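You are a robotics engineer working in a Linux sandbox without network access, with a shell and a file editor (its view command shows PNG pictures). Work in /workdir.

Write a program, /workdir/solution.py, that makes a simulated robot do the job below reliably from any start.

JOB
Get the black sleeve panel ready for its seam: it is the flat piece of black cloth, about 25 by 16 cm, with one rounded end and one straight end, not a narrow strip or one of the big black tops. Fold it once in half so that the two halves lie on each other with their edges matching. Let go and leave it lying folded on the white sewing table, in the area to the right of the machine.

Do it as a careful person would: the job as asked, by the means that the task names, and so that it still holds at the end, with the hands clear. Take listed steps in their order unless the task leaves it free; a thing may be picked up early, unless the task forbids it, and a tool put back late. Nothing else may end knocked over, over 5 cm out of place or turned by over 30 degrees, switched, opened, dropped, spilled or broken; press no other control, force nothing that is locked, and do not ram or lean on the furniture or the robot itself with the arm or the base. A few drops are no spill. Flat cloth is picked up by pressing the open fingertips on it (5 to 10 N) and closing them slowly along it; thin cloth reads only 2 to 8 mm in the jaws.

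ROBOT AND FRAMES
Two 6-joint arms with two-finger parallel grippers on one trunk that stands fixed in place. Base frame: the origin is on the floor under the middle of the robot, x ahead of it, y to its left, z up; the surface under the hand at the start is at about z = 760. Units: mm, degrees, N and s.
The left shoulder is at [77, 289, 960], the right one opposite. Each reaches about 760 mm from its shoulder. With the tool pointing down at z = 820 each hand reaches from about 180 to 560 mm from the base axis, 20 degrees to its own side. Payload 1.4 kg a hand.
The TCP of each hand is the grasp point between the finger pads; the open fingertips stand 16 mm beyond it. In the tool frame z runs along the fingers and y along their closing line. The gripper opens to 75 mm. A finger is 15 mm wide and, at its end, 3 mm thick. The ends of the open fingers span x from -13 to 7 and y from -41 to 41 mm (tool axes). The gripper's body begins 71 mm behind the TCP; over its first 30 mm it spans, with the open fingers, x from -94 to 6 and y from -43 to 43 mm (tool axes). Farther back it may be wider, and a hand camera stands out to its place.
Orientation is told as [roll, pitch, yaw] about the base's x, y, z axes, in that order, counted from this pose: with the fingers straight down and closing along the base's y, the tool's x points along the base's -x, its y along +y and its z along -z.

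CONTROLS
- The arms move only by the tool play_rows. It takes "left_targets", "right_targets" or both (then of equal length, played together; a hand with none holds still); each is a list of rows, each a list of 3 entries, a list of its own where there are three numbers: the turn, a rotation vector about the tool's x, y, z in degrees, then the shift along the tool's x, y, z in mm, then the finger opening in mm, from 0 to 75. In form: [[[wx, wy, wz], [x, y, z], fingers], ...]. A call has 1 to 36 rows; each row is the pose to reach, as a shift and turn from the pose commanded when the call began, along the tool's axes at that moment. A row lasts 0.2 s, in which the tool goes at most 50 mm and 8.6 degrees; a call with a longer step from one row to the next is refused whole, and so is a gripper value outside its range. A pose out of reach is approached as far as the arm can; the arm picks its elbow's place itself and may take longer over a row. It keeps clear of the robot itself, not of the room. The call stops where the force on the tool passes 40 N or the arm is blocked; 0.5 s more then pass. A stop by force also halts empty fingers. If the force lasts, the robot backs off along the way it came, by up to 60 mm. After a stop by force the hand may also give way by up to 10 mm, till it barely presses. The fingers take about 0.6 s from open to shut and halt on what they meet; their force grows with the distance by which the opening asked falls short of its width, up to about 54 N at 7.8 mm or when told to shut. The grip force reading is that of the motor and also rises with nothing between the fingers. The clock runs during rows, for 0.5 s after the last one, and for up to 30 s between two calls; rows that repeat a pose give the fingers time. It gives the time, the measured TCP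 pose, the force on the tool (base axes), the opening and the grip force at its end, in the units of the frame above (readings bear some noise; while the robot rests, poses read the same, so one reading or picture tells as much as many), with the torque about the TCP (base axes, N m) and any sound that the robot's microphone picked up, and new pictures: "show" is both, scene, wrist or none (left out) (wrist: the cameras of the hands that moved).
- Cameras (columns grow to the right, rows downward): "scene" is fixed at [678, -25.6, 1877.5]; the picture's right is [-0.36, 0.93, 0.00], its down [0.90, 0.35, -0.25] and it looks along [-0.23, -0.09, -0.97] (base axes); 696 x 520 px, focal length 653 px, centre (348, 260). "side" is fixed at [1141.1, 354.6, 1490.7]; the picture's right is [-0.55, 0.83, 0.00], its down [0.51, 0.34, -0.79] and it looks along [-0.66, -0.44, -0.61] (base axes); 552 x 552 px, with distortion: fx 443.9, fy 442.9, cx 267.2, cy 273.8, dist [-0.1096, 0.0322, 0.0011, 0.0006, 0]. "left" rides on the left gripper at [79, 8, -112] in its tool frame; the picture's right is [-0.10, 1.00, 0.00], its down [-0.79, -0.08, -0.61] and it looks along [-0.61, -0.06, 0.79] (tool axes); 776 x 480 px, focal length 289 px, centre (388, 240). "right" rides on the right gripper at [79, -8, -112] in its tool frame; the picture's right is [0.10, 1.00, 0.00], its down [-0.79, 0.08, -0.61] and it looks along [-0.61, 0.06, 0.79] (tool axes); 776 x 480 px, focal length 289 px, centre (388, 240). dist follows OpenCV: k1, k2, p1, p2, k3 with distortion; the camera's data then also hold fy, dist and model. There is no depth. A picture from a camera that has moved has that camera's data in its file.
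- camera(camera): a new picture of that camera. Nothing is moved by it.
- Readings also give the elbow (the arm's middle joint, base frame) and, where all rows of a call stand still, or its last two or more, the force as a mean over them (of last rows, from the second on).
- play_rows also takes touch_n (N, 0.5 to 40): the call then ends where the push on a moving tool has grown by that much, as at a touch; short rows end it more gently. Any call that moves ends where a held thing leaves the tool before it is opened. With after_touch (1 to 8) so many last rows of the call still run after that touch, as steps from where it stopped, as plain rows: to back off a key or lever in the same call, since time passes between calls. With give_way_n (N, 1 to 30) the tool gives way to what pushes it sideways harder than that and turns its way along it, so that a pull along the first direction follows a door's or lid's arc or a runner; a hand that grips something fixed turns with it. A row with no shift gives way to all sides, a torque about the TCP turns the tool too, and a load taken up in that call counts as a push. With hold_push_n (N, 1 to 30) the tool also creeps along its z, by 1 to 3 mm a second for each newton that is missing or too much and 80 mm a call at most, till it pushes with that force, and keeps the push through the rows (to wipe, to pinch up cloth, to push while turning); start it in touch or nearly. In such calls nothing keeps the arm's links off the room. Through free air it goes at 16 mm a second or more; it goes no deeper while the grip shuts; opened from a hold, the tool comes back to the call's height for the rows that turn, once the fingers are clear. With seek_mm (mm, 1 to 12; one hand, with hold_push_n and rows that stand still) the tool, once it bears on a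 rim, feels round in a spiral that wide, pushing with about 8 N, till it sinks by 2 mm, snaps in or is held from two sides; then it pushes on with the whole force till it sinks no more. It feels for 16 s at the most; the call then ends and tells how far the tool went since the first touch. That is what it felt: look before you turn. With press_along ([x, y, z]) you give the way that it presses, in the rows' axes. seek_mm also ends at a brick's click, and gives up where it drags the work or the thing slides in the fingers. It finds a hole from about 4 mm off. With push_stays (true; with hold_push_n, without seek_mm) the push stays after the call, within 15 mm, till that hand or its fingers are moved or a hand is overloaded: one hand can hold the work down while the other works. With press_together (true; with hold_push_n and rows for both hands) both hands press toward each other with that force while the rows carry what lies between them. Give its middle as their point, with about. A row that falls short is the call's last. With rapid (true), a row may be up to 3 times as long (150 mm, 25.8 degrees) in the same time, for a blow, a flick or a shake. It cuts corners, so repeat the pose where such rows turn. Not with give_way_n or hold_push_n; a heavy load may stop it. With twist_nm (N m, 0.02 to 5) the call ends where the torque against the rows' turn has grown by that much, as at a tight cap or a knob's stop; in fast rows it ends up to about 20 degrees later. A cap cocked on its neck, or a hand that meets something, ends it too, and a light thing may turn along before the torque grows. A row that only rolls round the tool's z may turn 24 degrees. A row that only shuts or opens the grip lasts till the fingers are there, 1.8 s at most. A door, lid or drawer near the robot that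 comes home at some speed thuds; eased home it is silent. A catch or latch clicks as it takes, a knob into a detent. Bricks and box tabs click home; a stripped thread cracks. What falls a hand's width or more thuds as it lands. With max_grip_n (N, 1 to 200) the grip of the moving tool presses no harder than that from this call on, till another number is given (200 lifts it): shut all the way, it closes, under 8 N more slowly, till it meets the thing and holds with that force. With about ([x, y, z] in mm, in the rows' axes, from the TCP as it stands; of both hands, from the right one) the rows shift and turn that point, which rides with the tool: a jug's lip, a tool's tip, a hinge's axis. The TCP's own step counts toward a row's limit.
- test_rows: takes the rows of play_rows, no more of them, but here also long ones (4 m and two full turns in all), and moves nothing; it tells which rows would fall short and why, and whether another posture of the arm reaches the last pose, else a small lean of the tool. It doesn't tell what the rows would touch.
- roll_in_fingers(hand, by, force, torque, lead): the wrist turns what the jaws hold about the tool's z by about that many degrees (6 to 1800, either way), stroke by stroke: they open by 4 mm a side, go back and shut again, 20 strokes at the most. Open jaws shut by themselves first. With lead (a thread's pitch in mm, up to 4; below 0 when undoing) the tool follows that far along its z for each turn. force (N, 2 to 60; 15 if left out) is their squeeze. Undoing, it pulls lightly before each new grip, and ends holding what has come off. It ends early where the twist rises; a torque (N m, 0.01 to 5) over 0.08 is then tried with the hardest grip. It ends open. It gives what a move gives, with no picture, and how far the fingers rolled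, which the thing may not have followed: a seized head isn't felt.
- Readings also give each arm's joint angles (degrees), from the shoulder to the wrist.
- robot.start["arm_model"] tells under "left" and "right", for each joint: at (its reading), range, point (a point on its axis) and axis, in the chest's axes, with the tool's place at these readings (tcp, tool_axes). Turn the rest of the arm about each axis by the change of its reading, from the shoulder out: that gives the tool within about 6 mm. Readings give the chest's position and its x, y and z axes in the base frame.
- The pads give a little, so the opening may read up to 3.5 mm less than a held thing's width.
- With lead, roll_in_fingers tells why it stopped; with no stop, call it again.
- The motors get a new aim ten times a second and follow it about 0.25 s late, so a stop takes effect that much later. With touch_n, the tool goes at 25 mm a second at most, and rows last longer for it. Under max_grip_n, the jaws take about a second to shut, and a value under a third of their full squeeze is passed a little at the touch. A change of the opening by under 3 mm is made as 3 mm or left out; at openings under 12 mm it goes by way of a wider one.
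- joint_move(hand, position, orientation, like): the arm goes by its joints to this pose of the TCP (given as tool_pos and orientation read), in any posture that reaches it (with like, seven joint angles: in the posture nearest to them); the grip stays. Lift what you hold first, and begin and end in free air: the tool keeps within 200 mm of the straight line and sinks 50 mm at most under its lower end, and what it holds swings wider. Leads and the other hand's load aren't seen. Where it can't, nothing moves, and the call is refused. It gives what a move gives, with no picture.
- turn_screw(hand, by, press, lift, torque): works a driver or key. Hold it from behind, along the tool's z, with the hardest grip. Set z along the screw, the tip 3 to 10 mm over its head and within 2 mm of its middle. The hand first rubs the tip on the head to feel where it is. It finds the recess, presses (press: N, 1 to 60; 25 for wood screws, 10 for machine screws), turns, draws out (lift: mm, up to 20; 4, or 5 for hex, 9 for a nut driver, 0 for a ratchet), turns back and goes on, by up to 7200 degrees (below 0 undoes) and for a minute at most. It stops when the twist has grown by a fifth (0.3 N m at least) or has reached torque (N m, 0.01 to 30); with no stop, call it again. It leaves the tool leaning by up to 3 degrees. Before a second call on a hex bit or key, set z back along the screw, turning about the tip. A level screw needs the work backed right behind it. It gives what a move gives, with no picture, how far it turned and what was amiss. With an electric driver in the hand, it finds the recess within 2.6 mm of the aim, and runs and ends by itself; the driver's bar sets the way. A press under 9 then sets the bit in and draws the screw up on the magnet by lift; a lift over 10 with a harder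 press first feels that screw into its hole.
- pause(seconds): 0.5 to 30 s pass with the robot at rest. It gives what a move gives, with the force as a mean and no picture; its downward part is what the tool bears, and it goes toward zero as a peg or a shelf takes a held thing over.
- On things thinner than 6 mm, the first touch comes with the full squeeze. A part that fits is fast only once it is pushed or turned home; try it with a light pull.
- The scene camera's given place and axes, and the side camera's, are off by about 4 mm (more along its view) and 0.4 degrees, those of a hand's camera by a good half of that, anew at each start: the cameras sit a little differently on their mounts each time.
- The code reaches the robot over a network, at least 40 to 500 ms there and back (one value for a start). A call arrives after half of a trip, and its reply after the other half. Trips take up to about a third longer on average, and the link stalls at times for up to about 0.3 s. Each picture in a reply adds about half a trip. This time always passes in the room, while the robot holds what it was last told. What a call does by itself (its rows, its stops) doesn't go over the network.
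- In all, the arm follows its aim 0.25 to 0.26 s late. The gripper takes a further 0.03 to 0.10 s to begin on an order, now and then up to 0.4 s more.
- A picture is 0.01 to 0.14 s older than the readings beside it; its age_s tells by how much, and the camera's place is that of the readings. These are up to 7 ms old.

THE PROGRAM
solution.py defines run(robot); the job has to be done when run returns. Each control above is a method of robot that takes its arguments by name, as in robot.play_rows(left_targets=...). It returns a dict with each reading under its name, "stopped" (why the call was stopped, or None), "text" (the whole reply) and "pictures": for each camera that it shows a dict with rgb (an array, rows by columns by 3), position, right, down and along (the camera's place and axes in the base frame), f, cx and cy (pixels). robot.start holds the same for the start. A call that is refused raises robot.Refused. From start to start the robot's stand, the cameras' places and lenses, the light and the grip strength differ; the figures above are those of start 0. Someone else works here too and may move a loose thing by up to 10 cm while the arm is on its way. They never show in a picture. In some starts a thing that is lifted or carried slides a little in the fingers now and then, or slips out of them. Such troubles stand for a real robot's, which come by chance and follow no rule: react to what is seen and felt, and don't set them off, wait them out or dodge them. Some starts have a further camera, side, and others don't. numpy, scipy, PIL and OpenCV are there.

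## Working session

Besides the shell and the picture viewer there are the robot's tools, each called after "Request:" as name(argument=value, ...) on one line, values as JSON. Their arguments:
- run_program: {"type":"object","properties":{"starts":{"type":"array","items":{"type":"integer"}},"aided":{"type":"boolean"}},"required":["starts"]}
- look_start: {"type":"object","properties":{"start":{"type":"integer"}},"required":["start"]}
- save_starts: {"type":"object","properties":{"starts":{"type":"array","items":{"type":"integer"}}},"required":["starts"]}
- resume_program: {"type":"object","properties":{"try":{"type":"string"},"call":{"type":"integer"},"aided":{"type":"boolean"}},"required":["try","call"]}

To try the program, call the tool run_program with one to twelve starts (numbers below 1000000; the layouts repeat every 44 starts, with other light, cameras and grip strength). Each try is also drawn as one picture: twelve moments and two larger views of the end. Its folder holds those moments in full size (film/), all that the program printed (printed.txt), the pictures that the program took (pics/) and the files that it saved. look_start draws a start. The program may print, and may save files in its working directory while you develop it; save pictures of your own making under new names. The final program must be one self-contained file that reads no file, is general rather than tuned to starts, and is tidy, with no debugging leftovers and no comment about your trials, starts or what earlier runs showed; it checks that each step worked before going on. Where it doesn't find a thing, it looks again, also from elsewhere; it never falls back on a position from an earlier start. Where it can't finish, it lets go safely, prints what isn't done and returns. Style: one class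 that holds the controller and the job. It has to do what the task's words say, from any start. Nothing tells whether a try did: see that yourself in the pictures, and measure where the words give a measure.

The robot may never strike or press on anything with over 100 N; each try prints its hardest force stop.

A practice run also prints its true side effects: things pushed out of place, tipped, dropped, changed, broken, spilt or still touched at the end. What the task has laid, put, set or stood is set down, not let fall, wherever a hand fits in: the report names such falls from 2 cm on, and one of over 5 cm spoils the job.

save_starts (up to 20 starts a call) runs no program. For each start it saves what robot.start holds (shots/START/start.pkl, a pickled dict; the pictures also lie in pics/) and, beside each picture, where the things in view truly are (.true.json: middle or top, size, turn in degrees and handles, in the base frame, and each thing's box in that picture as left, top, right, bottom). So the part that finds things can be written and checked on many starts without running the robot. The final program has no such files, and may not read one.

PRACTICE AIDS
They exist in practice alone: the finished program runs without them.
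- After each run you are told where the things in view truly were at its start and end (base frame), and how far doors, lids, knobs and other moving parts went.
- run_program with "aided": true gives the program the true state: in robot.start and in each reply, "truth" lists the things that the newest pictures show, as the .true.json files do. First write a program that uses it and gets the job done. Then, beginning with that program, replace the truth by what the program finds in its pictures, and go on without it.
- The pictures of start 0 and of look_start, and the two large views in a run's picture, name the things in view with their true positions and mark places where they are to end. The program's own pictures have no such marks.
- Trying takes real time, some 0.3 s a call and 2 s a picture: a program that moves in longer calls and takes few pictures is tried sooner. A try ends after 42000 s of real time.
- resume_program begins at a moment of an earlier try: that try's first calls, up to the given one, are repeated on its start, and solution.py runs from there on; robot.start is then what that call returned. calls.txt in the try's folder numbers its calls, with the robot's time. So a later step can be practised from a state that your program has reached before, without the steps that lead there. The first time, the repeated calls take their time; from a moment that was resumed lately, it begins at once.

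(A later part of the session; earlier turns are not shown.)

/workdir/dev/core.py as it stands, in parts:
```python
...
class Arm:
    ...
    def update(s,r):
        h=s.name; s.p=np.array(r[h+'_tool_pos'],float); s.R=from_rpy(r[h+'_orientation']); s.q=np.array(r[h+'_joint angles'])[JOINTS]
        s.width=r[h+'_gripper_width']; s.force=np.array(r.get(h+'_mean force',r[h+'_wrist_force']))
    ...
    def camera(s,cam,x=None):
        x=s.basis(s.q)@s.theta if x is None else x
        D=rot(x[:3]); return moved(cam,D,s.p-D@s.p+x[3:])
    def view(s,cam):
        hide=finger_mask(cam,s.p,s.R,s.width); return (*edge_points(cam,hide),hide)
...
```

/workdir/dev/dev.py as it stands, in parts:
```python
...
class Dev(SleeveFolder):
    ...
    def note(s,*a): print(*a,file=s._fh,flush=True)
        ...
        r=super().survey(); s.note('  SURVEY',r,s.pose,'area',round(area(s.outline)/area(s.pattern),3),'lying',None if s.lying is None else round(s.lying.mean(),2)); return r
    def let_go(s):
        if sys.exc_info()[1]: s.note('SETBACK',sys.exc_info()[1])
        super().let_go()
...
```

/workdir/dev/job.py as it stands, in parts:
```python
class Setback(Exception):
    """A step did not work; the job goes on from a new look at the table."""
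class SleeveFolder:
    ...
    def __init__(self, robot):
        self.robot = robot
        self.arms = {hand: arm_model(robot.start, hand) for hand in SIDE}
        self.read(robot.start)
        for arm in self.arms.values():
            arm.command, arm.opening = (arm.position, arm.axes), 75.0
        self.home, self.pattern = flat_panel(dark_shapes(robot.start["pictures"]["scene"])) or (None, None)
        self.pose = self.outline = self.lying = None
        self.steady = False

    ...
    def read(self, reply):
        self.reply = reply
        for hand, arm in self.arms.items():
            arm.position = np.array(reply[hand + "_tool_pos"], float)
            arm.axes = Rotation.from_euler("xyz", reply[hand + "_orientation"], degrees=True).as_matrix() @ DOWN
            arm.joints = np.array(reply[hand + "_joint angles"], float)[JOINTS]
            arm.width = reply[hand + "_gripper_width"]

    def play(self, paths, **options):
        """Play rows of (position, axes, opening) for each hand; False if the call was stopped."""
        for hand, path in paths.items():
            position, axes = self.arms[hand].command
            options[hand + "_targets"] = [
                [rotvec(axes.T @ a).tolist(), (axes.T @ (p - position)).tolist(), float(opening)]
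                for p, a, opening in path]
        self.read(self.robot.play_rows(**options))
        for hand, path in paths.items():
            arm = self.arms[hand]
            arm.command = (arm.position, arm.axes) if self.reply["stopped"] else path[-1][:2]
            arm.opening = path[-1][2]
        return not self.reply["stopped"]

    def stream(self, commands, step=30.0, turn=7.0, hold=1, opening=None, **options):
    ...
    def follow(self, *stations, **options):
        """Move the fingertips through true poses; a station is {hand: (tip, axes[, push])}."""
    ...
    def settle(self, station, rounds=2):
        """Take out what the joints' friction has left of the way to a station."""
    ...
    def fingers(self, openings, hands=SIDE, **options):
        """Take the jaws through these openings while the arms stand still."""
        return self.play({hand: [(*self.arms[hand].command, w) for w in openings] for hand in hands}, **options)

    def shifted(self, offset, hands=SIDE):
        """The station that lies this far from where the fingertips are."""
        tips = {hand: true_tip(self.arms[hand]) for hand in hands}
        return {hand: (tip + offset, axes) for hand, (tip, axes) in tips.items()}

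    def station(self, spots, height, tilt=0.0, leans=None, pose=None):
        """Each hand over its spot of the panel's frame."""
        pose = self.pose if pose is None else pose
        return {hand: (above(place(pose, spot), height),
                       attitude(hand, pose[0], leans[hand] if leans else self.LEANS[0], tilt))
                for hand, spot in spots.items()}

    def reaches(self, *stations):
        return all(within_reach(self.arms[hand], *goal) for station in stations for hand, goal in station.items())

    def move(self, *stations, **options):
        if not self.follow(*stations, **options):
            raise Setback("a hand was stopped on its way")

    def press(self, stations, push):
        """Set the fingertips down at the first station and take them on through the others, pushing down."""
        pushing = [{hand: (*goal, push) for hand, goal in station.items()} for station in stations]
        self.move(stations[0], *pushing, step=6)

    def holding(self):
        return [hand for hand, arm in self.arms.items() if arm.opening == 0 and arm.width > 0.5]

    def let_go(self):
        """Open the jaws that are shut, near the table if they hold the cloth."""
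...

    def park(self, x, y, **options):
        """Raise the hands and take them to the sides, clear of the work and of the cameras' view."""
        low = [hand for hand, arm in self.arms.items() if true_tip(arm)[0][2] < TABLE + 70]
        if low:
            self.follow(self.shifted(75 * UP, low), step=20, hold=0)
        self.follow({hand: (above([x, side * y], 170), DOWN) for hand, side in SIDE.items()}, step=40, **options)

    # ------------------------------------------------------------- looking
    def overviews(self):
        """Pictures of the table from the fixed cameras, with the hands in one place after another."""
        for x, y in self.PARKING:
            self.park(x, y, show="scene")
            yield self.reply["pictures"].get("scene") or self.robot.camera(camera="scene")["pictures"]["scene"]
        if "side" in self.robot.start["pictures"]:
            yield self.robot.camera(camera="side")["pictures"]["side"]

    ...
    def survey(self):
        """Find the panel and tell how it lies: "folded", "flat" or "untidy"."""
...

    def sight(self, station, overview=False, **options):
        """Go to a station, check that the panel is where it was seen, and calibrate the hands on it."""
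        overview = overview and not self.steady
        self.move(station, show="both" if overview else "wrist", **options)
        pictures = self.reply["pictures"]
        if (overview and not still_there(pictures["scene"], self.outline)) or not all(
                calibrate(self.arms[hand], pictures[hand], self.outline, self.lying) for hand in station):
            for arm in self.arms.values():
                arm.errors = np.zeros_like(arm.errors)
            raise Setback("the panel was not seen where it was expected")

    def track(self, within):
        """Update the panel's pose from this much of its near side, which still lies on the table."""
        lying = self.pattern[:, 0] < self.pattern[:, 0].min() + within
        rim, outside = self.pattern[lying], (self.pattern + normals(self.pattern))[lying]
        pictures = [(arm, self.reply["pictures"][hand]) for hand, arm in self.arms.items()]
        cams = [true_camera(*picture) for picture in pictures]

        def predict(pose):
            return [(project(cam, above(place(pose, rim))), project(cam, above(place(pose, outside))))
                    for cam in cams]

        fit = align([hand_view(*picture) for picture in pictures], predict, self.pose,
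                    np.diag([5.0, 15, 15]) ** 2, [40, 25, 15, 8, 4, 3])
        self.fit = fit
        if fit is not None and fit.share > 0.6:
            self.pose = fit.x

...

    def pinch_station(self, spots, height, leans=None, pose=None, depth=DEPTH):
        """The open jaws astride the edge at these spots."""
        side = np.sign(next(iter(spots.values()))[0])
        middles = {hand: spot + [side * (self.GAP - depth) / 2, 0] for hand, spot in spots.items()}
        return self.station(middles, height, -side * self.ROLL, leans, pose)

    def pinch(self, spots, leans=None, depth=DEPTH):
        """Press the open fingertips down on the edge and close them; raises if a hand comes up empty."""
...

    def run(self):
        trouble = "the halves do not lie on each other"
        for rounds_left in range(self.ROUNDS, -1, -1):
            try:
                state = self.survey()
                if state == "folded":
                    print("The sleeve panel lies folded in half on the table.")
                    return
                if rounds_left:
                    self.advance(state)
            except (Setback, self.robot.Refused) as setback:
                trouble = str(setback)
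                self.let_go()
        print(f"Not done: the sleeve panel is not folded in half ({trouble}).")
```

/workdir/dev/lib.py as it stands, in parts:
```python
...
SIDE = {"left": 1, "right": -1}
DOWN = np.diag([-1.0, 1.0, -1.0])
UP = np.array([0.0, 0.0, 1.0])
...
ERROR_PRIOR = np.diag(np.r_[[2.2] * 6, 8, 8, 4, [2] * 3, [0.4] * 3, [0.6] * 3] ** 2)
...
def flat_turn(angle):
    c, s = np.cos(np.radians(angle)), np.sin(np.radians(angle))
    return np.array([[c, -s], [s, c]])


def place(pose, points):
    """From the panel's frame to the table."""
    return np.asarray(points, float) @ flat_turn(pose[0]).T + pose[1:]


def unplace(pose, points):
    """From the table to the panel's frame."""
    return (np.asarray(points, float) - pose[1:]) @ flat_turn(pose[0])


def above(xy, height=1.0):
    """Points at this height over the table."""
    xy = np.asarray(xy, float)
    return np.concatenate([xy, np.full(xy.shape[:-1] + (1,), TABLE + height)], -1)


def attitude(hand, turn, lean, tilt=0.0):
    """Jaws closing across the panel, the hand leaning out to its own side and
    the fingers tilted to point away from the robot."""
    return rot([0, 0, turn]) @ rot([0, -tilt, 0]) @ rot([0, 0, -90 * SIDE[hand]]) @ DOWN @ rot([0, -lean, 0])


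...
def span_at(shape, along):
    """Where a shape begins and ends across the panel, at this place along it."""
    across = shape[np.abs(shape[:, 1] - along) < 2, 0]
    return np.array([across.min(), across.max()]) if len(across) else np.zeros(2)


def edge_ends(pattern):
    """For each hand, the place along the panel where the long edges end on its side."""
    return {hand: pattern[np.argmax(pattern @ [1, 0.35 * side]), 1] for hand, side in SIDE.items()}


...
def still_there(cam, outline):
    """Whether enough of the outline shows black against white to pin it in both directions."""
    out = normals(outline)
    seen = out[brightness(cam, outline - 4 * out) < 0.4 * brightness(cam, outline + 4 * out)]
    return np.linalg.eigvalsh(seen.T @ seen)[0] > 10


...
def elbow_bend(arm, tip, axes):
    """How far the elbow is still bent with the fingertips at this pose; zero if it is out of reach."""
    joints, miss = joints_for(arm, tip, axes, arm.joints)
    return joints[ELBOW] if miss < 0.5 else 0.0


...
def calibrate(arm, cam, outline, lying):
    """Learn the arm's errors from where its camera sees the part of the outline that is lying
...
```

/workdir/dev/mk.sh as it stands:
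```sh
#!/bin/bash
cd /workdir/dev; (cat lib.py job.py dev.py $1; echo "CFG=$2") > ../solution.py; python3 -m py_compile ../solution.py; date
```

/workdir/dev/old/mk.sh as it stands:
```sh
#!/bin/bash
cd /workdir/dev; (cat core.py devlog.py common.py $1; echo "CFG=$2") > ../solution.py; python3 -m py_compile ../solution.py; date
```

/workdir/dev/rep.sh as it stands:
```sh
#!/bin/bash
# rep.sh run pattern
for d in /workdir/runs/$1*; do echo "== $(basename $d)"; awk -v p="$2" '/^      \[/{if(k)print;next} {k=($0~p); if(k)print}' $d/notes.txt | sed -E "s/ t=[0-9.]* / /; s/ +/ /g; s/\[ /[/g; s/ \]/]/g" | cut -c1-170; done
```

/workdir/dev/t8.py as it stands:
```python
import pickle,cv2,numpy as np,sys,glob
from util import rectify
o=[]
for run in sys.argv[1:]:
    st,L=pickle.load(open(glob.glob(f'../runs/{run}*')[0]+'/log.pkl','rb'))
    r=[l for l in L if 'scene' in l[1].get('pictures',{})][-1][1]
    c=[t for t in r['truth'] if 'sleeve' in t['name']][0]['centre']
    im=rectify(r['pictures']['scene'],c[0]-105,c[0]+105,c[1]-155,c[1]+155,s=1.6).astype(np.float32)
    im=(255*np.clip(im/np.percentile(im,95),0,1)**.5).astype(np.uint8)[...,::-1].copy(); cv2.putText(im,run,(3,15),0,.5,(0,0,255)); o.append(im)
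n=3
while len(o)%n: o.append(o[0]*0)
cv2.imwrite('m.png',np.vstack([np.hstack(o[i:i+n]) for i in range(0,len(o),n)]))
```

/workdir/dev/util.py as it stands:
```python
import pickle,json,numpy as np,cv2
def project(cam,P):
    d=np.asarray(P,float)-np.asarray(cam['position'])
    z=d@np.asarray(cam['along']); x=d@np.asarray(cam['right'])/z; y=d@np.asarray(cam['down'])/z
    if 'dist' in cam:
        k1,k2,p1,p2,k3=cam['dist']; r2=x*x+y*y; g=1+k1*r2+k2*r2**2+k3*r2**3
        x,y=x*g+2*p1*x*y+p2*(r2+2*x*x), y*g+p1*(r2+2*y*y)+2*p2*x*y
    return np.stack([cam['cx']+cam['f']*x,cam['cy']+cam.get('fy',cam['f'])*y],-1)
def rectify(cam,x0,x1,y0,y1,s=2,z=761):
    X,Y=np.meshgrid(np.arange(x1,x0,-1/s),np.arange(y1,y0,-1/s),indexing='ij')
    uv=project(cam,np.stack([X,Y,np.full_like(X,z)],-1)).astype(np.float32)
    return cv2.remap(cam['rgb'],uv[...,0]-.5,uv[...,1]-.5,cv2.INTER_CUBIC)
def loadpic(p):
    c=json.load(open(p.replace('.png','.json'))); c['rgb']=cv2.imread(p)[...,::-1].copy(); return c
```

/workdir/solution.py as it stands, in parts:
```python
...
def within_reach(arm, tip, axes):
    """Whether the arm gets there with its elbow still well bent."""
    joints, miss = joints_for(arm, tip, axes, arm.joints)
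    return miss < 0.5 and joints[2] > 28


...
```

```bash
cd /workdir/dev; python3 - <<'E'
s=open('job.py').read()
def rep(a,b):
    global s
    assert s.count(a)==1,a
    s=s.replace(a,b)
rep('''arm.command, arm.opening = (arm.position, arm.axes), 75.0
''','''arm.command, arm.opening, arm.was_stopped = (arm.position, arm.axes), 75.0, False
''')
rep('''            arm.opening = path[-1][2]
''','''            arm.opening = path[-1][2]
            arm.was_stopped |= bool(self.reply["stopped"])
''')
rep('''    def reaches(self, *stations):
        return all(within_reach(self.arms[hand], *goal) for station in stations for hand, goal in station.items())
''','''    def choose_leans(self, spots, poses):
        """For each hand, the least lean at which it reaches its spot at all these poses; None if one can't."""
        leans = {}
        for hand, spot in spots.items():
            for leans[hand] in self.LEANS:
                goals = [self.station({hand: spot}, 0, leans, pose=pose)[hand] for pose in poses]
                bend = min(elbow_bend(self.arms[hand], *goal) for goal in goals)
                if bend > 42:
                    break
            if bend < 28:
                return None
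        return leans
''')
rep('''    def station(self, spots, height, tilt=0.0, leans=None, pose=None):
        """Each hand over its spot of the panel's frame."""
        pose = self.pose if pose is None else pose
        return {hand: (above(place(pose, spot), height),
                       attitude(hand, pose[0], leans[hand] if leans else self.LEANS[0], tilt))
                for hand, spot in spots.items()}
''','''    def station(self, spots, height, leans, tilt=0.0, pose=None):
        """Each hand over its spot of the panel's frame."""
        pose = self.pose if pose is None else pose
        return {hand: (above(place(pose, spot), height), attitude(hand, pose[0], leans[hand], tilt))
                for hand, spot in spots.items()}
''')
rep('''    def park(self, x, y, **options):
        """Raise the hands and take them to the sides, clear of the work and of the cameras' view."""
''','''    def park(self, x, y):
        """Raise the hands and take them to the sides, clear of the work and of the cameras' view."""
''')
rep('''for hand, side in SIDE.items()}, step=40, **options)
''','''for hand, side in SIDE.items()}, step=40)
        for hand, arm in self.arms.items():
            if arm.was_stopped:  # a stop leaves the commanded pose uncertain; a joint move sets it anew
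                position, axes = arm.command
                angles = Rotation.from_matrix(axes @ DOWN).as_euler("xyz", degrees=True)
                self.read(self.robot.joint_move(hand=hand, position=position.tolist(), orientation=angles.tolist(),
                                                like=self.reply[hand + "_joint angles"]))
                arm.was_stopped = False
''')
rep('''            self.park(x, y, show="scene")
            yield self.reply["pictures"].get("scene") or self.robot.camera(camera="scene")["pictures"]["scene"]
''','''            self.park(x, y)
            yield self.robot.camera(camera="scene")["pictures"]["scene"]
''')
rep('''        for arm in self.arms.values():
            arm.spread = ERROR_PRIOR
        share''','''        for arm in self.arms.values():
            arm.trusted = arm.errors, arm.spread
            arm.spread = arm.spread + 0.25 * (ERROR_PRIOR - arm.spread)
        share''')
a=s.index('    def sight('); b=s.index('    def track(')
s=s[:a]+'''    def sight(self, station, overview=False, **options):
        """Go to a station and calibrate the hands on the panel.  If it isn't seen as expected,
        it may have been moved, unless two looks at the table have shown it in the same place."""
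        overview = overview and not self.steady
        self.move(station, show="both" if overview else "wrist", **options)
        pictures = self.reply["pictures"]
        seen = [calibrate(self.arms[hand], pictures[hand], self.outline, self.lying) for hand in station]
        if not self.steady and (not all(seen) or overview and not still_there(pictures["scene"], self.outline)):
            for arm in self.arms.values():
                arm.errors, arm.spread = arm.trusted
            raise Setback("the panel was not seen where it was expected")

'''+s[b:]
a=s.index('    def pinch_station('); b=s.index('    def run(self)')
s=s[:a]+'''    def pinch(self, spots, leans, depth=DEPTH):
        """Press the open fingertips down astride a long edge and close them; raises if a hand comes up empty."""
        side = np.sign(spots["left"][0])
        middles = {hand: spot + [side * (self.GAP - depth) / 2, 0] for hand, spot in spots.items()}
        ready, down = (self.station(middles, height, leans, -side * self.ROLL) for height in (8, 0))
        self.sight(ready, step=12, opening=depth + self.GAP)
        self.settle(ready)
        for _ in range(3):
            self.press([down], self.PINCH_PUSH)
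            if self.fingers([0] * 4, max_grip_n=self.SQUEEZE):
                break
            for arm in self.arms.values():
                arm.opening = arm.width if arm.width > 3 else 0
        self.carry(self.shifted(10 * UP), self.shifted(25 * UP), step=6)

    def carry(self, *stations, **options):
        if not self.follow(*stations, **options) or len(self.holding()) < 2:
            raise Setback("the cloth did not stay in the fingers")

    def far_grips(self):
        """A spot for each hand near its end of the far long edge."""
        shape = unplace(self.pose, self.outline)
        alongs = {hand: end - SIDE[hand] * self.INSET for hand, end in edge_ends(self.pattern).items()}
        return {hand: np.array([span_at(shape, along)[1], along]) for hand, along in alongs.items()}

    def work_pose(self):
        """Where the panel first lay, square to the robot, or as much nearer as the hands need."""
        poses = [np.array([0, self.home[1] - nearer, self.home[2]]) for nearer in range(0, 100, 15)]
        return next((pose for pose in poses if self.choose_leans(self.far_grips(), [pose + [0, 15, 0]])), poses[-1])

    def slide(self, goal):
        """Drag the flat panel to a pose under the open fingertips."""
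        poses = np.linspace(self.pose, goal, 4)
        for across in (35, 0, -35, -55) if goal[1] > self.pose[1] else (-35, -55, 0, 35):
            spots = {hand: np.array([across, end - SIDE[hand] * 20]) for hand, end in edge_ends(self.pattern).items()}
            leans = self.choose_leans(spots, poses)
            if leans:
                break
        else:
            raise Setback("the panel lies out of reach")
        self.sight(self.station(spots, 110, leans, 10), overview=True, opening=20)
        self.sight(self.station(spots, 45, leans))
        self.move(self.station(spots, 8, leans), step=12, hold=0)
        self.press([self.station(spots, 0, leans, pose=pose) for pose in poses], self.SLIDE_PUSH)
        self.move(self.shifted(20 * UP), step=10, hold=0)

    def open_out(self):
        """Take the panel by a single layer of a long edge, let it hang from both hands, and lay it down flat."""
        shape, ends = unplace(self.pose, self.outline), edge_ends(self.pattern)
        places = []
        for along in np.linspace(ends["right"] + self.INSET, ends["left"] - self.INSET, 16):
            seen, whole = span_at(shape, along), span_at(self.pattern, along)
            single = min(2 * np.ptp(seen) - np.ptp(whole), 30)
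            places += [(single if abs(edge - due) < 8 else 0, np.array([edge, along]))
                       for edge, due in zip(seen, whole)]
        pairs = [(min(a, b) + 0.1 * (left[1] - right[1]), min(a, b), {"left": left, "right": right})
                 for a, left in places for b, right in places if left[0] * right[0] > 0 and left[1] - right[1] > 115]
        for _, single, spots in sorted(pairs, key=lambda pair: -pair[0]):
            leans = self.choose_leans(spots, [self.pose])
            if leans:
                break
        else:
            raise Setback("no free edge of the panel is within reach")
        side = np.sign(spots["left"][0])
        self.sight(self.station({hand: [0, along + 30 * SIDE[hand]] for hand, (_, along) in spots.items()},
                                110, leans, 10), overview=True)
        self.sight(self.station(spots, 45, leans))
        self.pinch(spots, leans, np.clip(single - 6, 14, self.DEPTH))

        def over(across, height, tilt, pose=None):
            return self.station({hand: [side * across, along] for hand, (_, along) in spots.items()},
                                height, leans, tilt, pose)

        goal = self.work_pose()
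        self.carry(over(50, 90, 10), over(10, 150, 10), step=10)
        self.carry(*(over(across, height, tilt, goal) for across, height, tilt in
                     ((-65, 155, 15), (-60, 130, 15), (-30, 95, 20), (15, 50, 25), (45, 22, 25), (65, 12, 25))),
                   step=10)
        self.let_go()
        self.move(self.shifted(np.array([20 * side, 0, 25])), step=8, hold=0)

    def fold(self, spots, leans):
        """Pinch the far edge with both hands, lift it, and roll it down onto the near edge."""
        self.sight(self.station({hand: [0, along + 45 * SIDE[hand]] for hand, (_, along) in spots.items()},
                                110, dict.fromkeys(SIDE, self.LEANS[0])), overview=True, opening=self.DEPTH + self.GAP)
        self.sight(self.station({hand: [20, along] for hand, (_, along) in spots.items()}, 45, leans, self.TILT))
        self.sight(self.station({hand: spot - [10, 0] for hand, spot in spots.items()}, 45, leans))
        self.pinch(spots, leans)
        widths = {hand: -span_at(self.pattern, along)[0] for hand, (_, along) in spots.items()}
        half = np.mean(list(widths.values()))

        def over(reach, height, slope, tilt, hands=SIDE):
            """The grips this far beyond the near edge and this high, the cloth rising to them at this slope."""
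            station = {}
            for hand in hands:
                dx, dz = (widths[hand] - half) * flat_turn(slope)[:, 0]
                spot = [reach - half + dx, spots[hand][1] - SIDE[hand]]
                station.update(self.station({hand: spot}, height + dz, leans, tilt))
            return station

        # The lift draws the lower half outward, onto the far half of where the panel first lay.
        span, start = 2 * half - self.DEPTH, self.pose.copy()
        self.pose[1] = self.home[1] + half + 5
        pulled = span + start[1] - self.pose[1]
        try:
            self.carry(over(max(pulled, 60), 55, 60, 4), over(66, 80, 85, 10), step=6, turn=4)
            self.carry(over(50, 80, 95, self.TILT), step=6, turn=4, show="wrist")
            self.track(53)
            self.carry(over(44, 62, 120, self.TILT), over(32, 40, 145, self.TILT), step=6, show="wrist")
        except Setback:
            hands = self.holding()
            if hands:
                self.follow(*(over(*way, hands) for way in
                              ((60, 90, 85, 25), (span - 15, 55, 45, 25), (span, 20, 10, 25))), step=8)
            raise
        self.track(58)
        landing = over(*self.LANDING, 180, self.TILT)
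        if not self.follow(landing, step=5):
            self.follow(landing, step=5)
        self.settle(landing)
        self.fingers([12, 12])
        back = np.r_[-flat_turn(self.pose[0])[:, 0], 0]
        self.move(self.shifted(12 * back + 6 * UP), self.shifted(30 * back + 25 * UP), step=6, hold=0)

    def advance(self, state):
        """Take the step that is due for a panel in this state."""
        turn, outward, aside = self.pose - np.r_[0, self.home[1:]]
        if abs(turn) > 50:
            raise Setback("the panel lies turned too far for both hands")
        if state == "untidy":
            return self.open_out()
        spots = self.far_grips()
        leans = self.choose_leans(spots, [self.pose])
        if leans and abs(turn) < 12 and -70 < outward < 60 and abs(aside) < 25:
            return self.fold(spots, leans)
        self.slide(self.work_pose())

'''+s[b:]
open('job.py','w').write(s)
E
cat > x3.py <<'E'
def experiment(J,shove=None,slip=None,landing=None,rounds=None):
    """shove: displace the panel first; slip: (carry call, hands) opened once; landing: first fold lands there"""
    if rounds is not None: J.ROUNDS=rounds
    if shove is not None:
        J.survey(); J.slide(J.pose+shove)
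    if slip:
        carry=J.carry; n=[0]
        def c(*a,**k):
            n[0]+=1
            r=carry(*a,**k)
            if n[0]==slip[0]:
                J.note('INJECT',slip); J.fingers([20,20,20],slip[1])
                for h in J.arms.values(): h.was_stopped=True
                raise Setback('injected')
            return r
        J.carry=c
    if landing:
        fold=J.fold; good=J.LANDING
        def f(*a):
            J.LANDING=landing; J.fold=fold
            try: fold(*a)
            finally: J.LANDING=good
        J.fold=f
    J.run()
E
./mk.sh x3.py "{29:dict(landing=(60.,14.),rounds=5),28:dict(slip=(2,['left']),rounds=5),30:dict(slip=(3,['right']),rounds=5),31:dict(slip=(4,['left']),rounds=5)}"
```

```text
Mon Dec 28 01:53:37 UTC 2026
```

Request:
run_program(starts=[28,29,30,31], aided=true)

```text
start 28: the program ran to its end; ended at 112 s after 46 calls; force stops 0; side effects: none; picture: runs/012_start28/film.png
truly, at the start (base frame, mm): cut sleeve panel middle [480.0, -20.0, 761.0], its own corners [[414.0, -132.0, 761.0], [545.0, -131.0, 761.0], [559.0, 43.0, 761.0], [406.0, 51.0, 761.0]], 100% lying open; sewing table wing top [620.0, -20.0, 760.0], turned -90.0 degrees; feather trim middle [488.0, 280.0, 761.0], its own corners [[470.0, 409.0, 761.0], [470.0, 151.0, 761.0], [500.0, 149.0, 761.0], [500.0, 411.0, 761.0]], 100% lying open; feather trim middle [558.0, 275.0, 761.0], its own corners [[545.0, 401.0, 761.0], [550.0, 148.0, 761.0], [580.0, 152.0, 761.0], [575.0, 399.0, 761.0]], 100% lying open; lint brush middle [680.0, 207.0, 765.0], turned -82.0 degrees; handwheel middle [565.0, 458.0, 910.0], turned to 0.0 degrees (shut 0.0, open 360.0); empty bobbin middle [644.0, 380.0, 768.0], turned -90.0 degrees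; bobbin middle [674.0, 346.0, 768.0], turned -90.0 degrees; bobbin tray middle [660.0, 380.0, 767.0], turned -90.0 degrees; empty bobbin middle [644.0, 414.0, 768.0], turned -90.0 degrees; bobbin middle [677.0, 410.0, 768.0], turned -90.0 degrees
truly, at the end (base frame, mm): cut sleeve panel middle [503.0, -23.0, 763.0], its own corners [[471.0, -133.0, 761.0], [481.0, -129.0, 771.0], [475.0, 41.0, 768.0], [473.0, 49.0, 761.0]], 54% lying open; sewing table wing top [620.0, -20.0, 760.0], turned -90.0 degrees; handwheel middle [565.0, 458.0, 910.0], turned to 0.0 degrees (shut 0.0, open 360.0); feather trim middle [488.0, 280.0, 761.0], its own corners [[470.0, 409.0, 761.0], [470.0, 151.0, 761.0], [500.0, 149.0, 761.0], [500.0, 411.0, 761.0]], 100% lying open; feather trim middle [558.0, 275.0, 761.0], its own corners [[545.0, 401.0, 761.0], [550.0, 148.0, 761.0], [580.0, 152.0, 761.0], [575.0, 399.0, 761.0]], 100% lying open; iron heat dial middle [625.0, -420.0, 848.0], turned to 0.0 degrees (shut 0.0, open 270.0); silicone iron rest middle [610.0, -420.0, 764.0], turned -90.0 degrees
truly, parts that move: handwheel turns from 0 (shut) to 360 (open) degrees: 0 at the start, 0 to 0 on the way, 0 at the end; iron heat dial turns from 0 (shut) to 270 (open) degrees: 0 at the start, 0 to 0 on the way, 0 at the end; side table isolator turns from 0 (shut) to 90 (open) degrees: 90 at the start, 90 to 90 on the way, 90 at the end
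The sleeve panel lies folded in half on the table.

start 29: the program ran to its end; ended at 48 s after 20 calls; force stops 0; side effects: none; picture: runs/012_start29/film.png
truly, at the start (base frame, mm): cut sleeve panel middle [430.0, -20.0, 761.0], its own corners [[364.0, -132.0, 761.0], [495.0, -131.0, 761.0], [509.0, 43.0, 761.0], [356.0, 50.0, 761.0]], 100% lying open; sewing table wing top [570.0, -20.0, 760.0], turned -90.0 degrees; feather trim middle [438.0, 280.0, 761.0], its own corners [[420.0, 409.0, 761.0], [420.0, 151.0, 761.0], [450.0, 149.0, 761.0], [450.0, 411.0, 761.0]], 100% lying open; feather trim middle [508.0, 275.0, 761.0], its own corners [[495.0, 401.0, 761.0], [500.0, 148.0, 761.0], [530.0, 152.0, 761.0], [525.0, 399.0, 761.0]], 100% lying open; lint brush middle [630.0, 207.0, 765.0], turned -82.0 degrees; handwheel middle [515.0, 458.0, 910.0], turned to 0.0 degrees (shut 0.0, open 360.0); empty bobbin middle [594.0, 380.0, 768.0], turned -90.0 degrees; bobbin middle [624.0, 346.0, 768.0], turned -90.0 degrees; bobbin tray middle [610.0, 380.0, 767.0], turned -90.0 degrees; empty bobbin middle [594.0, 414.0, 768.0], turned -90.0 degrees; bobbin middle [627.0, 410.0, 768.0], turned -90.0 degrees; power switch middle [451.0, 542.0, 936.0], turned to 14.0 degrees (shut -14.0, open 14.0); reverse lever middle [431.0, 550.0, 816.0], turned to -0.0 degrees (shut 0.0, open 24.0); iron heat dial middle [575.0, -420.0, 848.0], turned to 0.0 degrees (shut 0.0, open 270.0); sewing machine plug middle [776.0, 240.0, 812.0], turned -90.0 degrees; side table isolator middle [777.0, 131.0, 812.0], turned to 90.0 degrees (shut 0.0, open 90.0)
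truly, at the end (base frame, mm): cut sleeve panel middle [477.0, -23.0, 763.0], its own corners [[439.0, -131.0, 761.0], [470.0, -131.0, 769.0], [454.0, 34.0, 772.0], [440.0, 50.0, 761.0]], 59% lying open; sewing table wing top [570.0, -20.0, 760.0], turned -90.0 degrees; power switch middle [451.0, 542.0, 936.0], turned to 14.0 degrees (shut -14.0, open 14.0); needle lamp button middle [452.0, 576.0, 936.0], slid to -0.0 (shut 0.0, open 3.0); reverse lever middle [431.0, 550.0, 816.0], turned to -0.0 degrees (shut 0.0, open 24.0); stitch length dial middle [453.0, 570.0, 858.0], turned to 0.0 degrees (shut -90.0, open 90.0); sew button middle [452.0, 605.0, 936.0], slid to -0.0 (shut 0.0, open 3.0); handwheel middle [515.0, 458.0, 910.0], turned to 0.0 degrees (shut 0.0, open 360.0); feather trim middle [438.0, 280.0, 761.0], its own corners [[420.0, 409.0, 761.0], [420.0, 151.0, 761.0], [450.0, 149.0, 761.0], [450.0, 411.0, 761.0]], 100% lying open; bobbin winder latch middle [520.0, 570.0, 993.0], turned to 0.0 degrees (shut 0.0, open 26.0); winder spindle middle [515.0, 600.0, 985.0], turned to 0.0 degrees (shut 0.0, open 360.0); iron heat dial middle [575.0, -420.0, 848.0], turned to 0.0 degrees (shut 0.0, open 270.0); feather trim middle [508.0, 275.0, 761.0], its own corners [[495.0, 401.0, 761.0], [500.0, 148.0, 761.0], [530.0, 152.0, 761.0], [525.0, 399.0, 761.0]], 100% lying open; iron middle [560.0, -420.0, 845.0], turned 0.0 degrees; silicone iron rest middle [560.0, -420.0, 764.0], turned -90.0 degrees; feather trim middle [451.0, 732.0, 762.0], its own corners [[415.0, 772.0, 763.0], [408.0, 635.0, 761.0], [546.0, 745.0, 763.0], [538.0, 754.0, 763.0]], 100% lying open
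truly, parts that move: handwheel turns from 0 (shut) to 360 (open) degrees: 0 at the start, 0 to 0 on the way, 0 at the end; power switch turns from -14 (shut) to 14 (open) degrees: 14 at the start, 14 to 14 on the way, 14 at the end; reverse lever turns from 0 (shut) to 24 (open) degrees: -0 at the start, -0 to -0 on the way, -0 at the end; iron heat dial turns from 0 (shut) to 270 (open) degrees: 0 at the start, 0 to 0 on the way, 0 at the end; side table isolator turns from 0 (shut) to 90 (open) degrees: 90 at the start, 90 to 90 on the way, 90 at the end; needle lamp button slides from 0 (shut) to 3 (open) mm: -0 at the start, -0 to -0 on the way, -0 at the end; stitch length dial turns from -90 (shut) to 90 (open) degrees: 0 at the start, 0 to 0 on the way, 0 at the end; sew button slides from 0 (shut) to 3 (open) mm: -0 at the start, -0 to -0 on the way, -0 at the end
The sleeve panel lies folded in half on the table.

start 30: the program ran to its end; ended at 116 s after 48 calls; force stops 0; side effects: none; picture: runs/012_start30/film.png
truly, at the start (base frame, mm): cut sleeve panel middle [430.0, -70.0, 761.0], its own corners [[364.0, -182.0, 761.0], [495.0, -181.0, 761.0], [509.0, -7.0, 761.0], [356.0, 0.0, 761.0]], 100% lying open; sewing table wing top [570.0, -70.0, 760.0], turned -90.0 degrees; feather trim middle [438.0, 230.0, 761.0], its own corners [[420.0, 359.0, 761.0], [420.0, 101.0, 761.0], [450.0, 99.0, 761.0], [450.0, 361.0, 761.0]], 100% lying open; feather trim middle [508.0, 225.0, 761.0], its own corners [[495.0, 351.0, 761.0], [500.0, 98.0, 761.0], [530.0, 102.0, 761.0], [525.0, 349.0, 761.0]], 100% lying open; handwheel middle [515.0, 408.0, 910.0], turned to 0.0 degrees (shut 0.0, open 360.0); power switch middle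 [451.0, 492.0, 936.0], turned to 14.0 degrees (shut -14.0, open 14.0)
truly, at the end (base frame, mm): cut sleeve panel middle [449.0, -73.0, 763.0], its own corners [[415.0, -181.0, 761.0], [429.0, -180.0, 770.0], [420.0, -11.0, 773.0], [421.0, 1.0, 761.0]], 55% lying open; sewing table wing top [570.0, -70.0, 760.0], turned -90.0 degrees; handwheel middle [515.0, 408.0, 910.0], turned to 0.0 degrees (shut 0.0, open 360.0); feather trim middle [438.0, 230.0, 761.0], its own corners [[420.0, 359.0, 761.0], [420.0, 101.0, 761.0], [450.0, 99.0, 761.0], [450.0, 361.0, 761.0]], 100% lying open; iron heat dial middle [575.0, -470.0, 848.0], turned to 0.0 degrees (shut 0.0, open 270.0); iron middle [560.0, -470.0, 845.0], turned 0.0 degrees; silicone iron rest middle [560.0, -470.0, 764.0], turned -90.0 degrees; feather trim middle [508.0, 225.0, 761.0], its own corners [[495.0, 351.0, 761.0], [500.0, 98.0, 761.0], [530.0, 102.0, 761.0], [525.0, 349.0, 761.0]], 100% lying open; empty bobbin middle [594.0, 364.0, 768.0], turned -90.0 degrees; empty bobbin middle [594.0, 330.0, 768.0], turned -90.0 degrees
truly, parts that move: handwheel turns from 0 (shut) to 360 (open) degrees: 0 at the start, 0 to 0 on the way, 0 at the end; power switch turns from -14 (shut) to 14 (open) degrees: 14 at the start, 14 to 14 on the way, 14 at the end; reverse lever turns from 0 (shut) to 24 (open) degrees: -0 at the start, -0 to -0 on the way, -0 at the end; stitch length dial turns from -90 (shut) to 90 (open) degrees: 0 at the start, 0 to 0 on the way, 0 at the end; bobbin winder latch turns from 0 (shut) to 26 (open) degrees: 0 at the start, 0 to 0 on the way, 0 at the end; iron heat dial turns from 0 (shut) to 270 (open) degrees: 0 at the start, 0 to 0 on the way, 0 at the end; side table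 isolator turns from 0 (shut) to 90 (open) degrees: 90 at the start, 90 to 90 on the way, 90 at the end
The sleeve panel lies folded in half on the table.

start 31: the program ran to its end; ended at 88 s after 35 calls; force stops 0; side effects: none; picture: runs/012_start31/film.png
truly, at the start (base frame, mm): cut sleeve panel middle [480.0, -20.0, 761.0], its own corners [[414.0, -132.0, 761.0], [545.0, -131.0, 761.0], [559.0, 43.0, 761.0], [406.0, 51.0, 761.0]], 100% lying open; sewing table wing top [620.0, -20.0, 760.0], turned -90.0 degrees; feather trim middle [488.0, 280.0, 761.0], its own corners [[470.0, 409.0, 761.0], [470.0, 151.0, 761.0], [500.0, 149.0, 761.0], [500.0, 411.0, 761.0]], 100% lying open; feather trim middle [558.0, 275.0, 761.0], its own corners [[545.0, 401.0, 761.0], [550.0, 148.0, 761.0], [580.0, 152.0, 761.0], [575.0, 399.0, 761.0]], 100% lying open; handwheel middle [565.0, 458.0, 910.0], turned to 0.0 degrees (shut 0.0, open 360.0); table drawer middle [342.0, -50.0, 636.0], slid to 0.0 (shut 0.0, open 280.0); lint brush middle [680.0, 207.0, 765.0], turned -82.0 degrees; empty bobbin middle [644.0, 380.0, 768.0], turned -90.0 degrees; reverse lever middle [481.0, 550.0, 816.0], turned to -0.0 degrees (shut 0.0, open 24.0); bobbin middle [674.0, 346.0, 768.0], turned -90.0 degrees; bobbin tray middle [660.0, 380.0, 767.0], turned -90.0 degrees; empty bobbin middle [644.0, 414.0, 768.0], turned -90.0 degrees; stitch length dial middle [503.0, 570.0, 858.0], turned to 0.0 degrees (shut -90.0, open 90.0); bobbin winder latch middle [569.0, 570.0, 993.0], turned to 0.0 degrees (shut 0.0, open 26.0); bobbin middle [677.0, 410.0, 768.0], turned -90.0 degrees
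truly, at the end (base frame, mm): cut sleeve panel middle [525.0, -52.0, 765.0], its own corners [[524.0, -166.0, 761.0], [569.0, -131.0, 794.0], [475.0, -11.0, 769.0], [468.0, 3.0, 761.0]], 54% lying open; sewing table wing top [620.0, -20.0, 760.0], turned -90.0 degrees; reverse lever middle [481.0, 550.0, 816.0], turned to -0.0 degrees (shut 0.0, open 24.0); handwheel middle [565.0, 458.0, 910.0], turned to 0.0 degrees (shut 0.0, open 360.0); feather trim middle [488.0, 280.0, 761.0], its own corners [[470.0, 409.0, 761.0], [470.0, 151.0, 761.0], [500.0, 149.0, 761.0], [500.0, 411.0, 761.0]], 100% lying open; bobbin winder latch middle [569.0, 570.0, 993.0], turned to 0.0 degrees (shut 0.0, open 26.0); winder spindle middle [565.0, 600.0, 985.0], turned to 0.0 degrees (shut 0.0, open 360.0); feather trim middle [558.0, 275.0, 761.0], its own corners [[545.0, 401.0, 761.0], [550.0, 148.0, 761.0], [580.0, 152.0, 761.0], [575.0, 399.0, 761.0]], 100% lying open; iron heat dial middle [625.0, -420.0, 848.0], turned to 0.0 degrees (shut 0.0, open 270.0); silicone iron rest middle [610.0, -420.0, 764.0], turned -90.0 degrees; iron middle [610.0, -420.0, 845.0], turned 0.0 degrees
truly, parts that move: handwheel turns from 0 (shut) to 360 (open) degrees: 0 at the start, 0 to 0 on the way, 0 at the end; table drawer slides from 0 (shut) to 280 (open) mm: 0 at the start, 0 to 0 on the way, 0 at the end; reverse lever turns from 0 (shut) to 24 (open) degrees: -0 at the start, -0 to -0 on the way, -0 at the end; stitch length dial turns from -90 (shut) to 90 (open) degrees: 0 at the start, 0 to 0 on the way, 0 at the end; bobbin winder latch turns from 0 (shut) to 26 (open) degrees: 0 at the start, 0 to 0 on the way, 0 at the end; winder spindle turns from 0 (shut) to 360 (open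) degrees: 0 at the start, 0 to 0 on the way, 0 at the end; iron heat dial turns from 0 (shut) to 270 (open) degrees: 0 at the start, 0 to 0 on the way, 0 at the end; side table isolator turns from 0 (shut) to 90 (open) degrees: 90 at the start, 90 to 90 on the way, 90 at the end
The sleeve panel lies folded in half on the table.
```

```bash
cd /workdir/dev; ./rep.sh 012_start31 '.' | grep -v '^ cal True' | tail -n +12; ./rep.sh 012_start29 'SURVEY'; ./rep.sh 012_start28 'SURVEY|INJECT|SETBACK|let_go|False|stopped'; ./rep.sh 012_start30 'SURVEY|INJECT|SETBACK|let_go|False|stopped'; python3 t8.py 012_start28 012_start29 012_start30 012_start31
```

```text
#7 pinch.fingers |l [550.7 21.4 759.9] Fz 10 w 1.8 g 51 |r [535.7 -122.1 754.8] Fz 8 w 1.8 g 52
 [[426,-131,1],[540,-125,4],[548,40,3],[419,51,1]] top 11 open 0.96
#8 c.carry |l [550.9 20.4 785.1] Fz -2 w 1.8 g 51 |r [535. -121. 778.4] Fz -2 w 1.8 g 51
 [[430,-133,1],[540,-125,25],[548,41,24],[421,49,1]] top 32 open 0.95
#9 c.carry |l [548.5 21.9 841.] Fz 0 w 1.8 g 51 |r [548.1 -118.7 830.1] Fz 0 w 1.8 g 51
 [[483,-137,1],[548,-123,81],[546,43,81],[466,45,1]] top 88 open 0.63
#10 c.carry |l [532.8 22.7 841.4] Fz -2 w 1.8 g 50 |r [534.2 -119. 829.6] Fz -2 w 1.8 g 51
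 [[484,-137,1],[527,-123,78],[528,42,81],[467,45,1]] top 90 open 0.5
 track None [2.8 545.8 -31.] n 226 share 0.90 rms 0.49
#11 c.carry |l [495.8 15.6 799.7] Fz 1 w 1.8 g 51 |r [512.3 -126. 791.7] Fz 2 w 1.8 g 51
 [[478,-139,1],[506,-129,41],[491,35,40],[467,43,1]] top 50 open 0.54
INJECT (4, ['left'])
#12 c.fingers |l [495. 16.6 798.9] Fz 2 w 19.8 g 0 |r [512.1 -125.7 791.6] Fz 2 w 1.8 g 51
 [[478,-139,1],[506,-129,41],[487,35,38],[467,43,1]] top 45 open 0.54
#13 fold |l [494.8 16.8 798.6] Fz 2 w 19.8 g 0 |r [594.5 -121. 780.4] Fz 1 w 1.8 g 52
 [[523,-166,1],[591,-123,31],[487,-11,8],[476,10,1]] top 34 open 0.58
SETBACK injected
#14 let_go.let_go |l [494.8 16.8 798.5] Fz 2 w 19.8 g 0 |r [595.3 -120.1 776.] Fz 2 w 1.8 g 50
 [[523,-166,1],[592,-122,27],[488,-12,8],[476,10,1]] top 30 open 0.58
#15 let_go.fingers |l [494.7 16.8 798.4] Fz 2 w 19.8 g 0 |r [594.3 -120.5 774.5] Fz 2 w 27.8 g 0
 [[523,-166,1],[598,-116,22],[485,-13,9],[476,10,1]] top 30 open 0.58
#16 survey.park |l [496.4 16.5 874.] Fz -4 w 19.8 g 0 |r [597.1 -118.5 850.3] Fz -1 w 27.8 g 0
 [[523,-166,1],[597,-116,24],[485,-13,9],[476,10,1]] top 31 open 0.58
#17 survey.park |l [200.3 431.9 936.4] Fz -1 w 19.8 g 0 |r [195.9 -426.1 927.8] Fz -2 w 27.8 g 0
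 SURVEY untidy [12.9 563.5 -50.] area 0.504 lying 0.52
#18 open_out.sight |l [548.6 25.9 871.8] Fz -2 w 19.8 g 0 |r [591.9 -169.8 869.4] Fz -2 w 27.8 g 0
 still True
#19 open_out.sight |l [551.5 -3.2 804.6] Fz -1 w 19.8 g 0 |r [522. -156. 805.] Fz -0 w 27.8 g 0
#20 pinch.sight |l [552.2 -0. 765.6] Fz -1 w 19.8 g 0 |r [521.3 -155.4 766.2] Fz -1 w 19.8 g 0
 [[523,-166,1],[592,-118,30],[484,-12,9],[476,10,1]] top 34 open 0.56
#21 pinch.settle |l [553.3 0.9 765.6] Fz -2 w 19.8 g 0 |r [523.6 -155.7 766.9] Fz -2 w 19.8 g 0
 [[523,-166,1],[591,-118,30],[484,-12,9],[476,10,1]] top 34 open 0.56
#22 pinch.settle |l [553.9 -1.9 770.2] Fz -2 w 19.8 g 0 |r [523.6 -155.5 767.] Fz -2 w 19.8 g 0
 [[523,-166,1],[592,-118,30],[484,-12,9],[476,10,1]] top 34 open 0.56
#23 pinch.press |l [553.2 -0.1 759.5] Fz 9 w 19.8 g 0 |r [519.4 -156.3 753.1] Fz 8 w 19.8 g 0
 [[523,-166,1],[588,-118,33],[483,-11,9],[476,10,1]] top 35 open 0.56
#24 pinch.fingers |l [552.3 -0.2 758.8] Fz 9 w 0.0 g 35 |r [521.2 -156.1 753.4] Fz 8 w 0.0 g 39
 [[522,-164,1],[571,-134,35],[491,-5,9],[485,12,1]] top 35 open 0.54
#25 c.carry stopped in row 12 (right hand): the held thing left the tool; the comm |l [549.9 1.3 762.2] Fz 0 w 0.0 g 34 |r [516.5 -157.9 756.6] Fz -0 w 0.0 g 39
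 [[519,-163,1],[568,-132,35],[487,-2,9],[482,12,1]] top 35 open 0.54
SETBACK the cloth did not stay in the fingers
#26 let_go.fingers |l [549.9 1.3 762.4] Fz 0 w 28.0 g 0 |r [516.5 -157.9 756.7] Fz 0 w 28.0 g 0
 [[524,-166,1],[569,-131,34],[475,-11,9],[468,3,1]] top 34 open 0.54
#27 survey.park |l [550.8 1.3 841.8] Fz 0 w 28.0 g 0 |r [517.2 -158.3 831.7] Fz -2 w 28.0 g 0
#28 survey.park |l [195.2 425.4 928.6] Fz -1 w 28.0 g 0 |r [198.3 -428.2 932.4] Fz 0 w 28.0 g 0
 SURVEY folded [12.9 563.5 -50.] area 0.473 lying 0.52
== 012_start29
 SURVEY flat [0. 425.3 -33.3] area 1.0 lying 1.0
 SURVEY folded [-3.6 492. -37.7] area 0.529 lying 1.0
== 012_start28
 SURVEY flat [0.4 480.2 -25.1] area 1.0 lying 1.0
INJECT (2, ['left'])
SETBACK injected
#12 let_go.let_go |l [548.8 24.5 842.4] Fz -1 w 19.7 g 0 |r [600.2 -118.5 775.9] Fz 2 w 1.7 g 56
 [[505,-163,1],[605,-124,20],[619,11,3],[475,14,1]] top 25 open 0.93
#13 let_go.fingers |l [548.8 24.5 842.4] Fz 0 w 19.7 g 0 |r [600.1 -118.8 774.5] Fz 1 w 27.5 g 0
 [[501,-164,1],[619,-126,1],[619,11,3],[475,14,1]] top 20 open 0.98
 SURVEY flat [2.1 549.6 -56.8] area 0.952 lying 0.85
 SURVEY flat [0.9 486.3 -24.] area 0.959 lying 0.88
 SURVEY folded [-2.7 542.4 -29.1] area 0.478 lying 0.88
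== 012_start30
 SURVEY flat [-0.2 426.7 -61.2] area 1.0 lying 1.0
INJECT (3, ['right'])
SETBACK injected
#14 let_go.let_go |l [559.9 -11.8 775.] Fz 2 w 1.6 g 50 |r [479.3 -155.6 831.6] Fz -2 w 19.8 g 0
 [[430,-163,1],[551,-169,1],[560,-11,17],[442,19,1]] top 24 open 0.97
#15 let_go.fingers |l [559.6 -11.6 773.9] Fz 2 w 27.6 g 0 |r [479.3 -155.6 831.6] Fz -2 w 19.8 g 0
 [[430,-163,1],[550,-170,1],[579,-5,1],[440,19,1]] top 10 open 1.0
 SURVEY flat [-6.3 501.2 -49.4] area 0.954 lying 0.86
 SURVEY flat [0.8 435.6 -58.3] area 0.962 lying 0.87
 SURVEY folded [-2.9 485.8 -63.9] area 0.467 lying 0.87
```

View /workdir/dev/m.png

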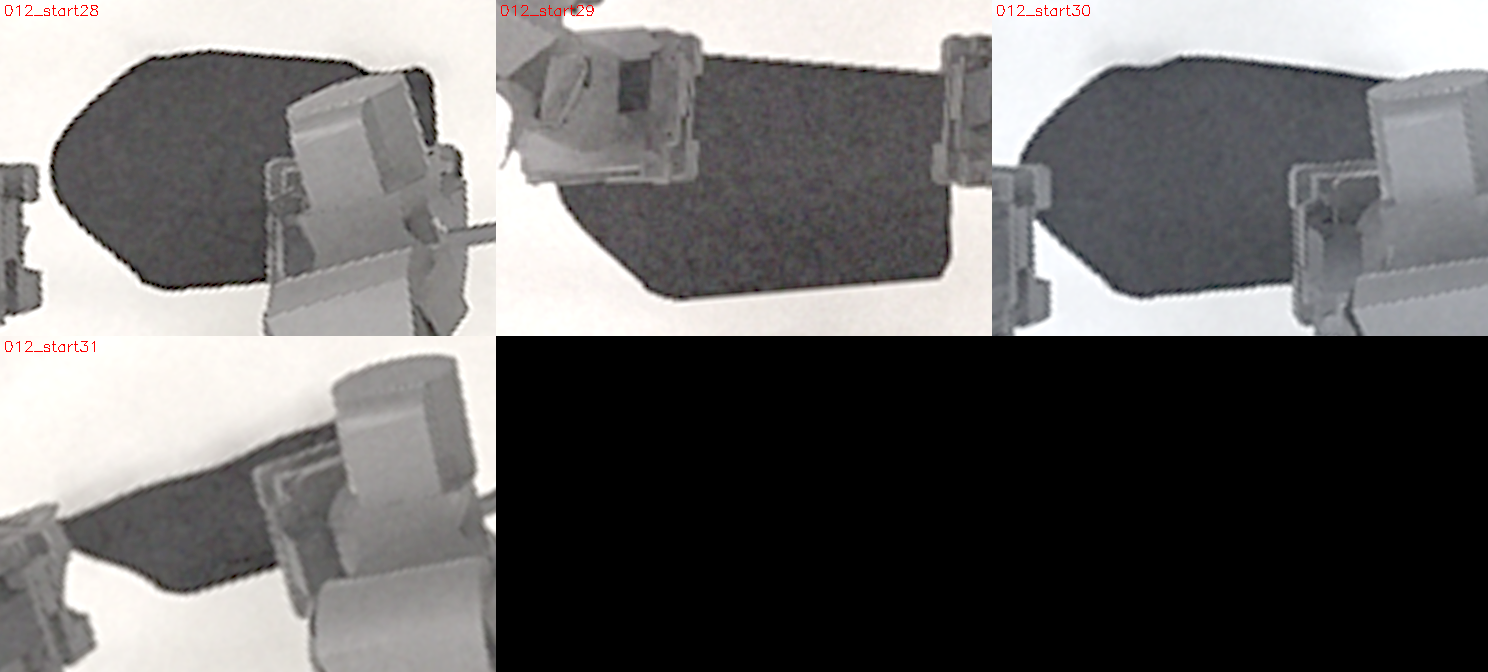

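```bash
cd /workdir/dev; python3 - <<'E'
s=open('dev.py').read()
s=s.replace('''    def let_go(s):''','''    def overviews(s):
        for p in super().overviews():
            s._log[-1][1]['pictures']=dict(scene=p); yield p
    def let_go(s):''')
open('dev.py','w').write(s)
E
cat > x4.py <<'E'
def experiment(J,landing=None,drags=(),push=3,opening=12,inset=18):
    J.survey(); spots=J.far_grips(); leans=J.choose_leans(spots,[J.pose])
    if landing: J.LANDING=landing
    J.fold(spots,leans); J.survey()
    for d in drags:
        r=J.robot.camera(camera='scene'); c=np.array([t for t in r['truth'] if 'sleeve' in t['name']][0]['own_corners'])
        off=J.home[1:]-np.array([t for t in J.robot.start['truth'] if 'sleeve' in t['name']][0]['centre'][:2])
        P={'right':c[1,:2]+off+[inset,18],'left':c[2,:2]+off+[inset,-18]}
        def st(dx,h): return {k:(above(p+[dx,0],h),attitude(k,0,30,0)) for k,p in P.items()}
        J.move(st(0,60),opening=opening); J.move(st(0,20),step=10); J.settle(st(0,20))
        J.press([st(0,0)],push); J.press([st(0,0),st(d/2,0)],push); J.press([st(d/2,0),st(d,0)],push)
        J.move(J.shifted(30*UP),step=8); J.survey()
E
./mk.sh x4.py "{29:dict(landing=(70.,14.),drags=(-30,)),30:dict(drags=(50,60),push=2)}"
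```

```text
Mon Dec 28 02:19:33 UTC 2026
```

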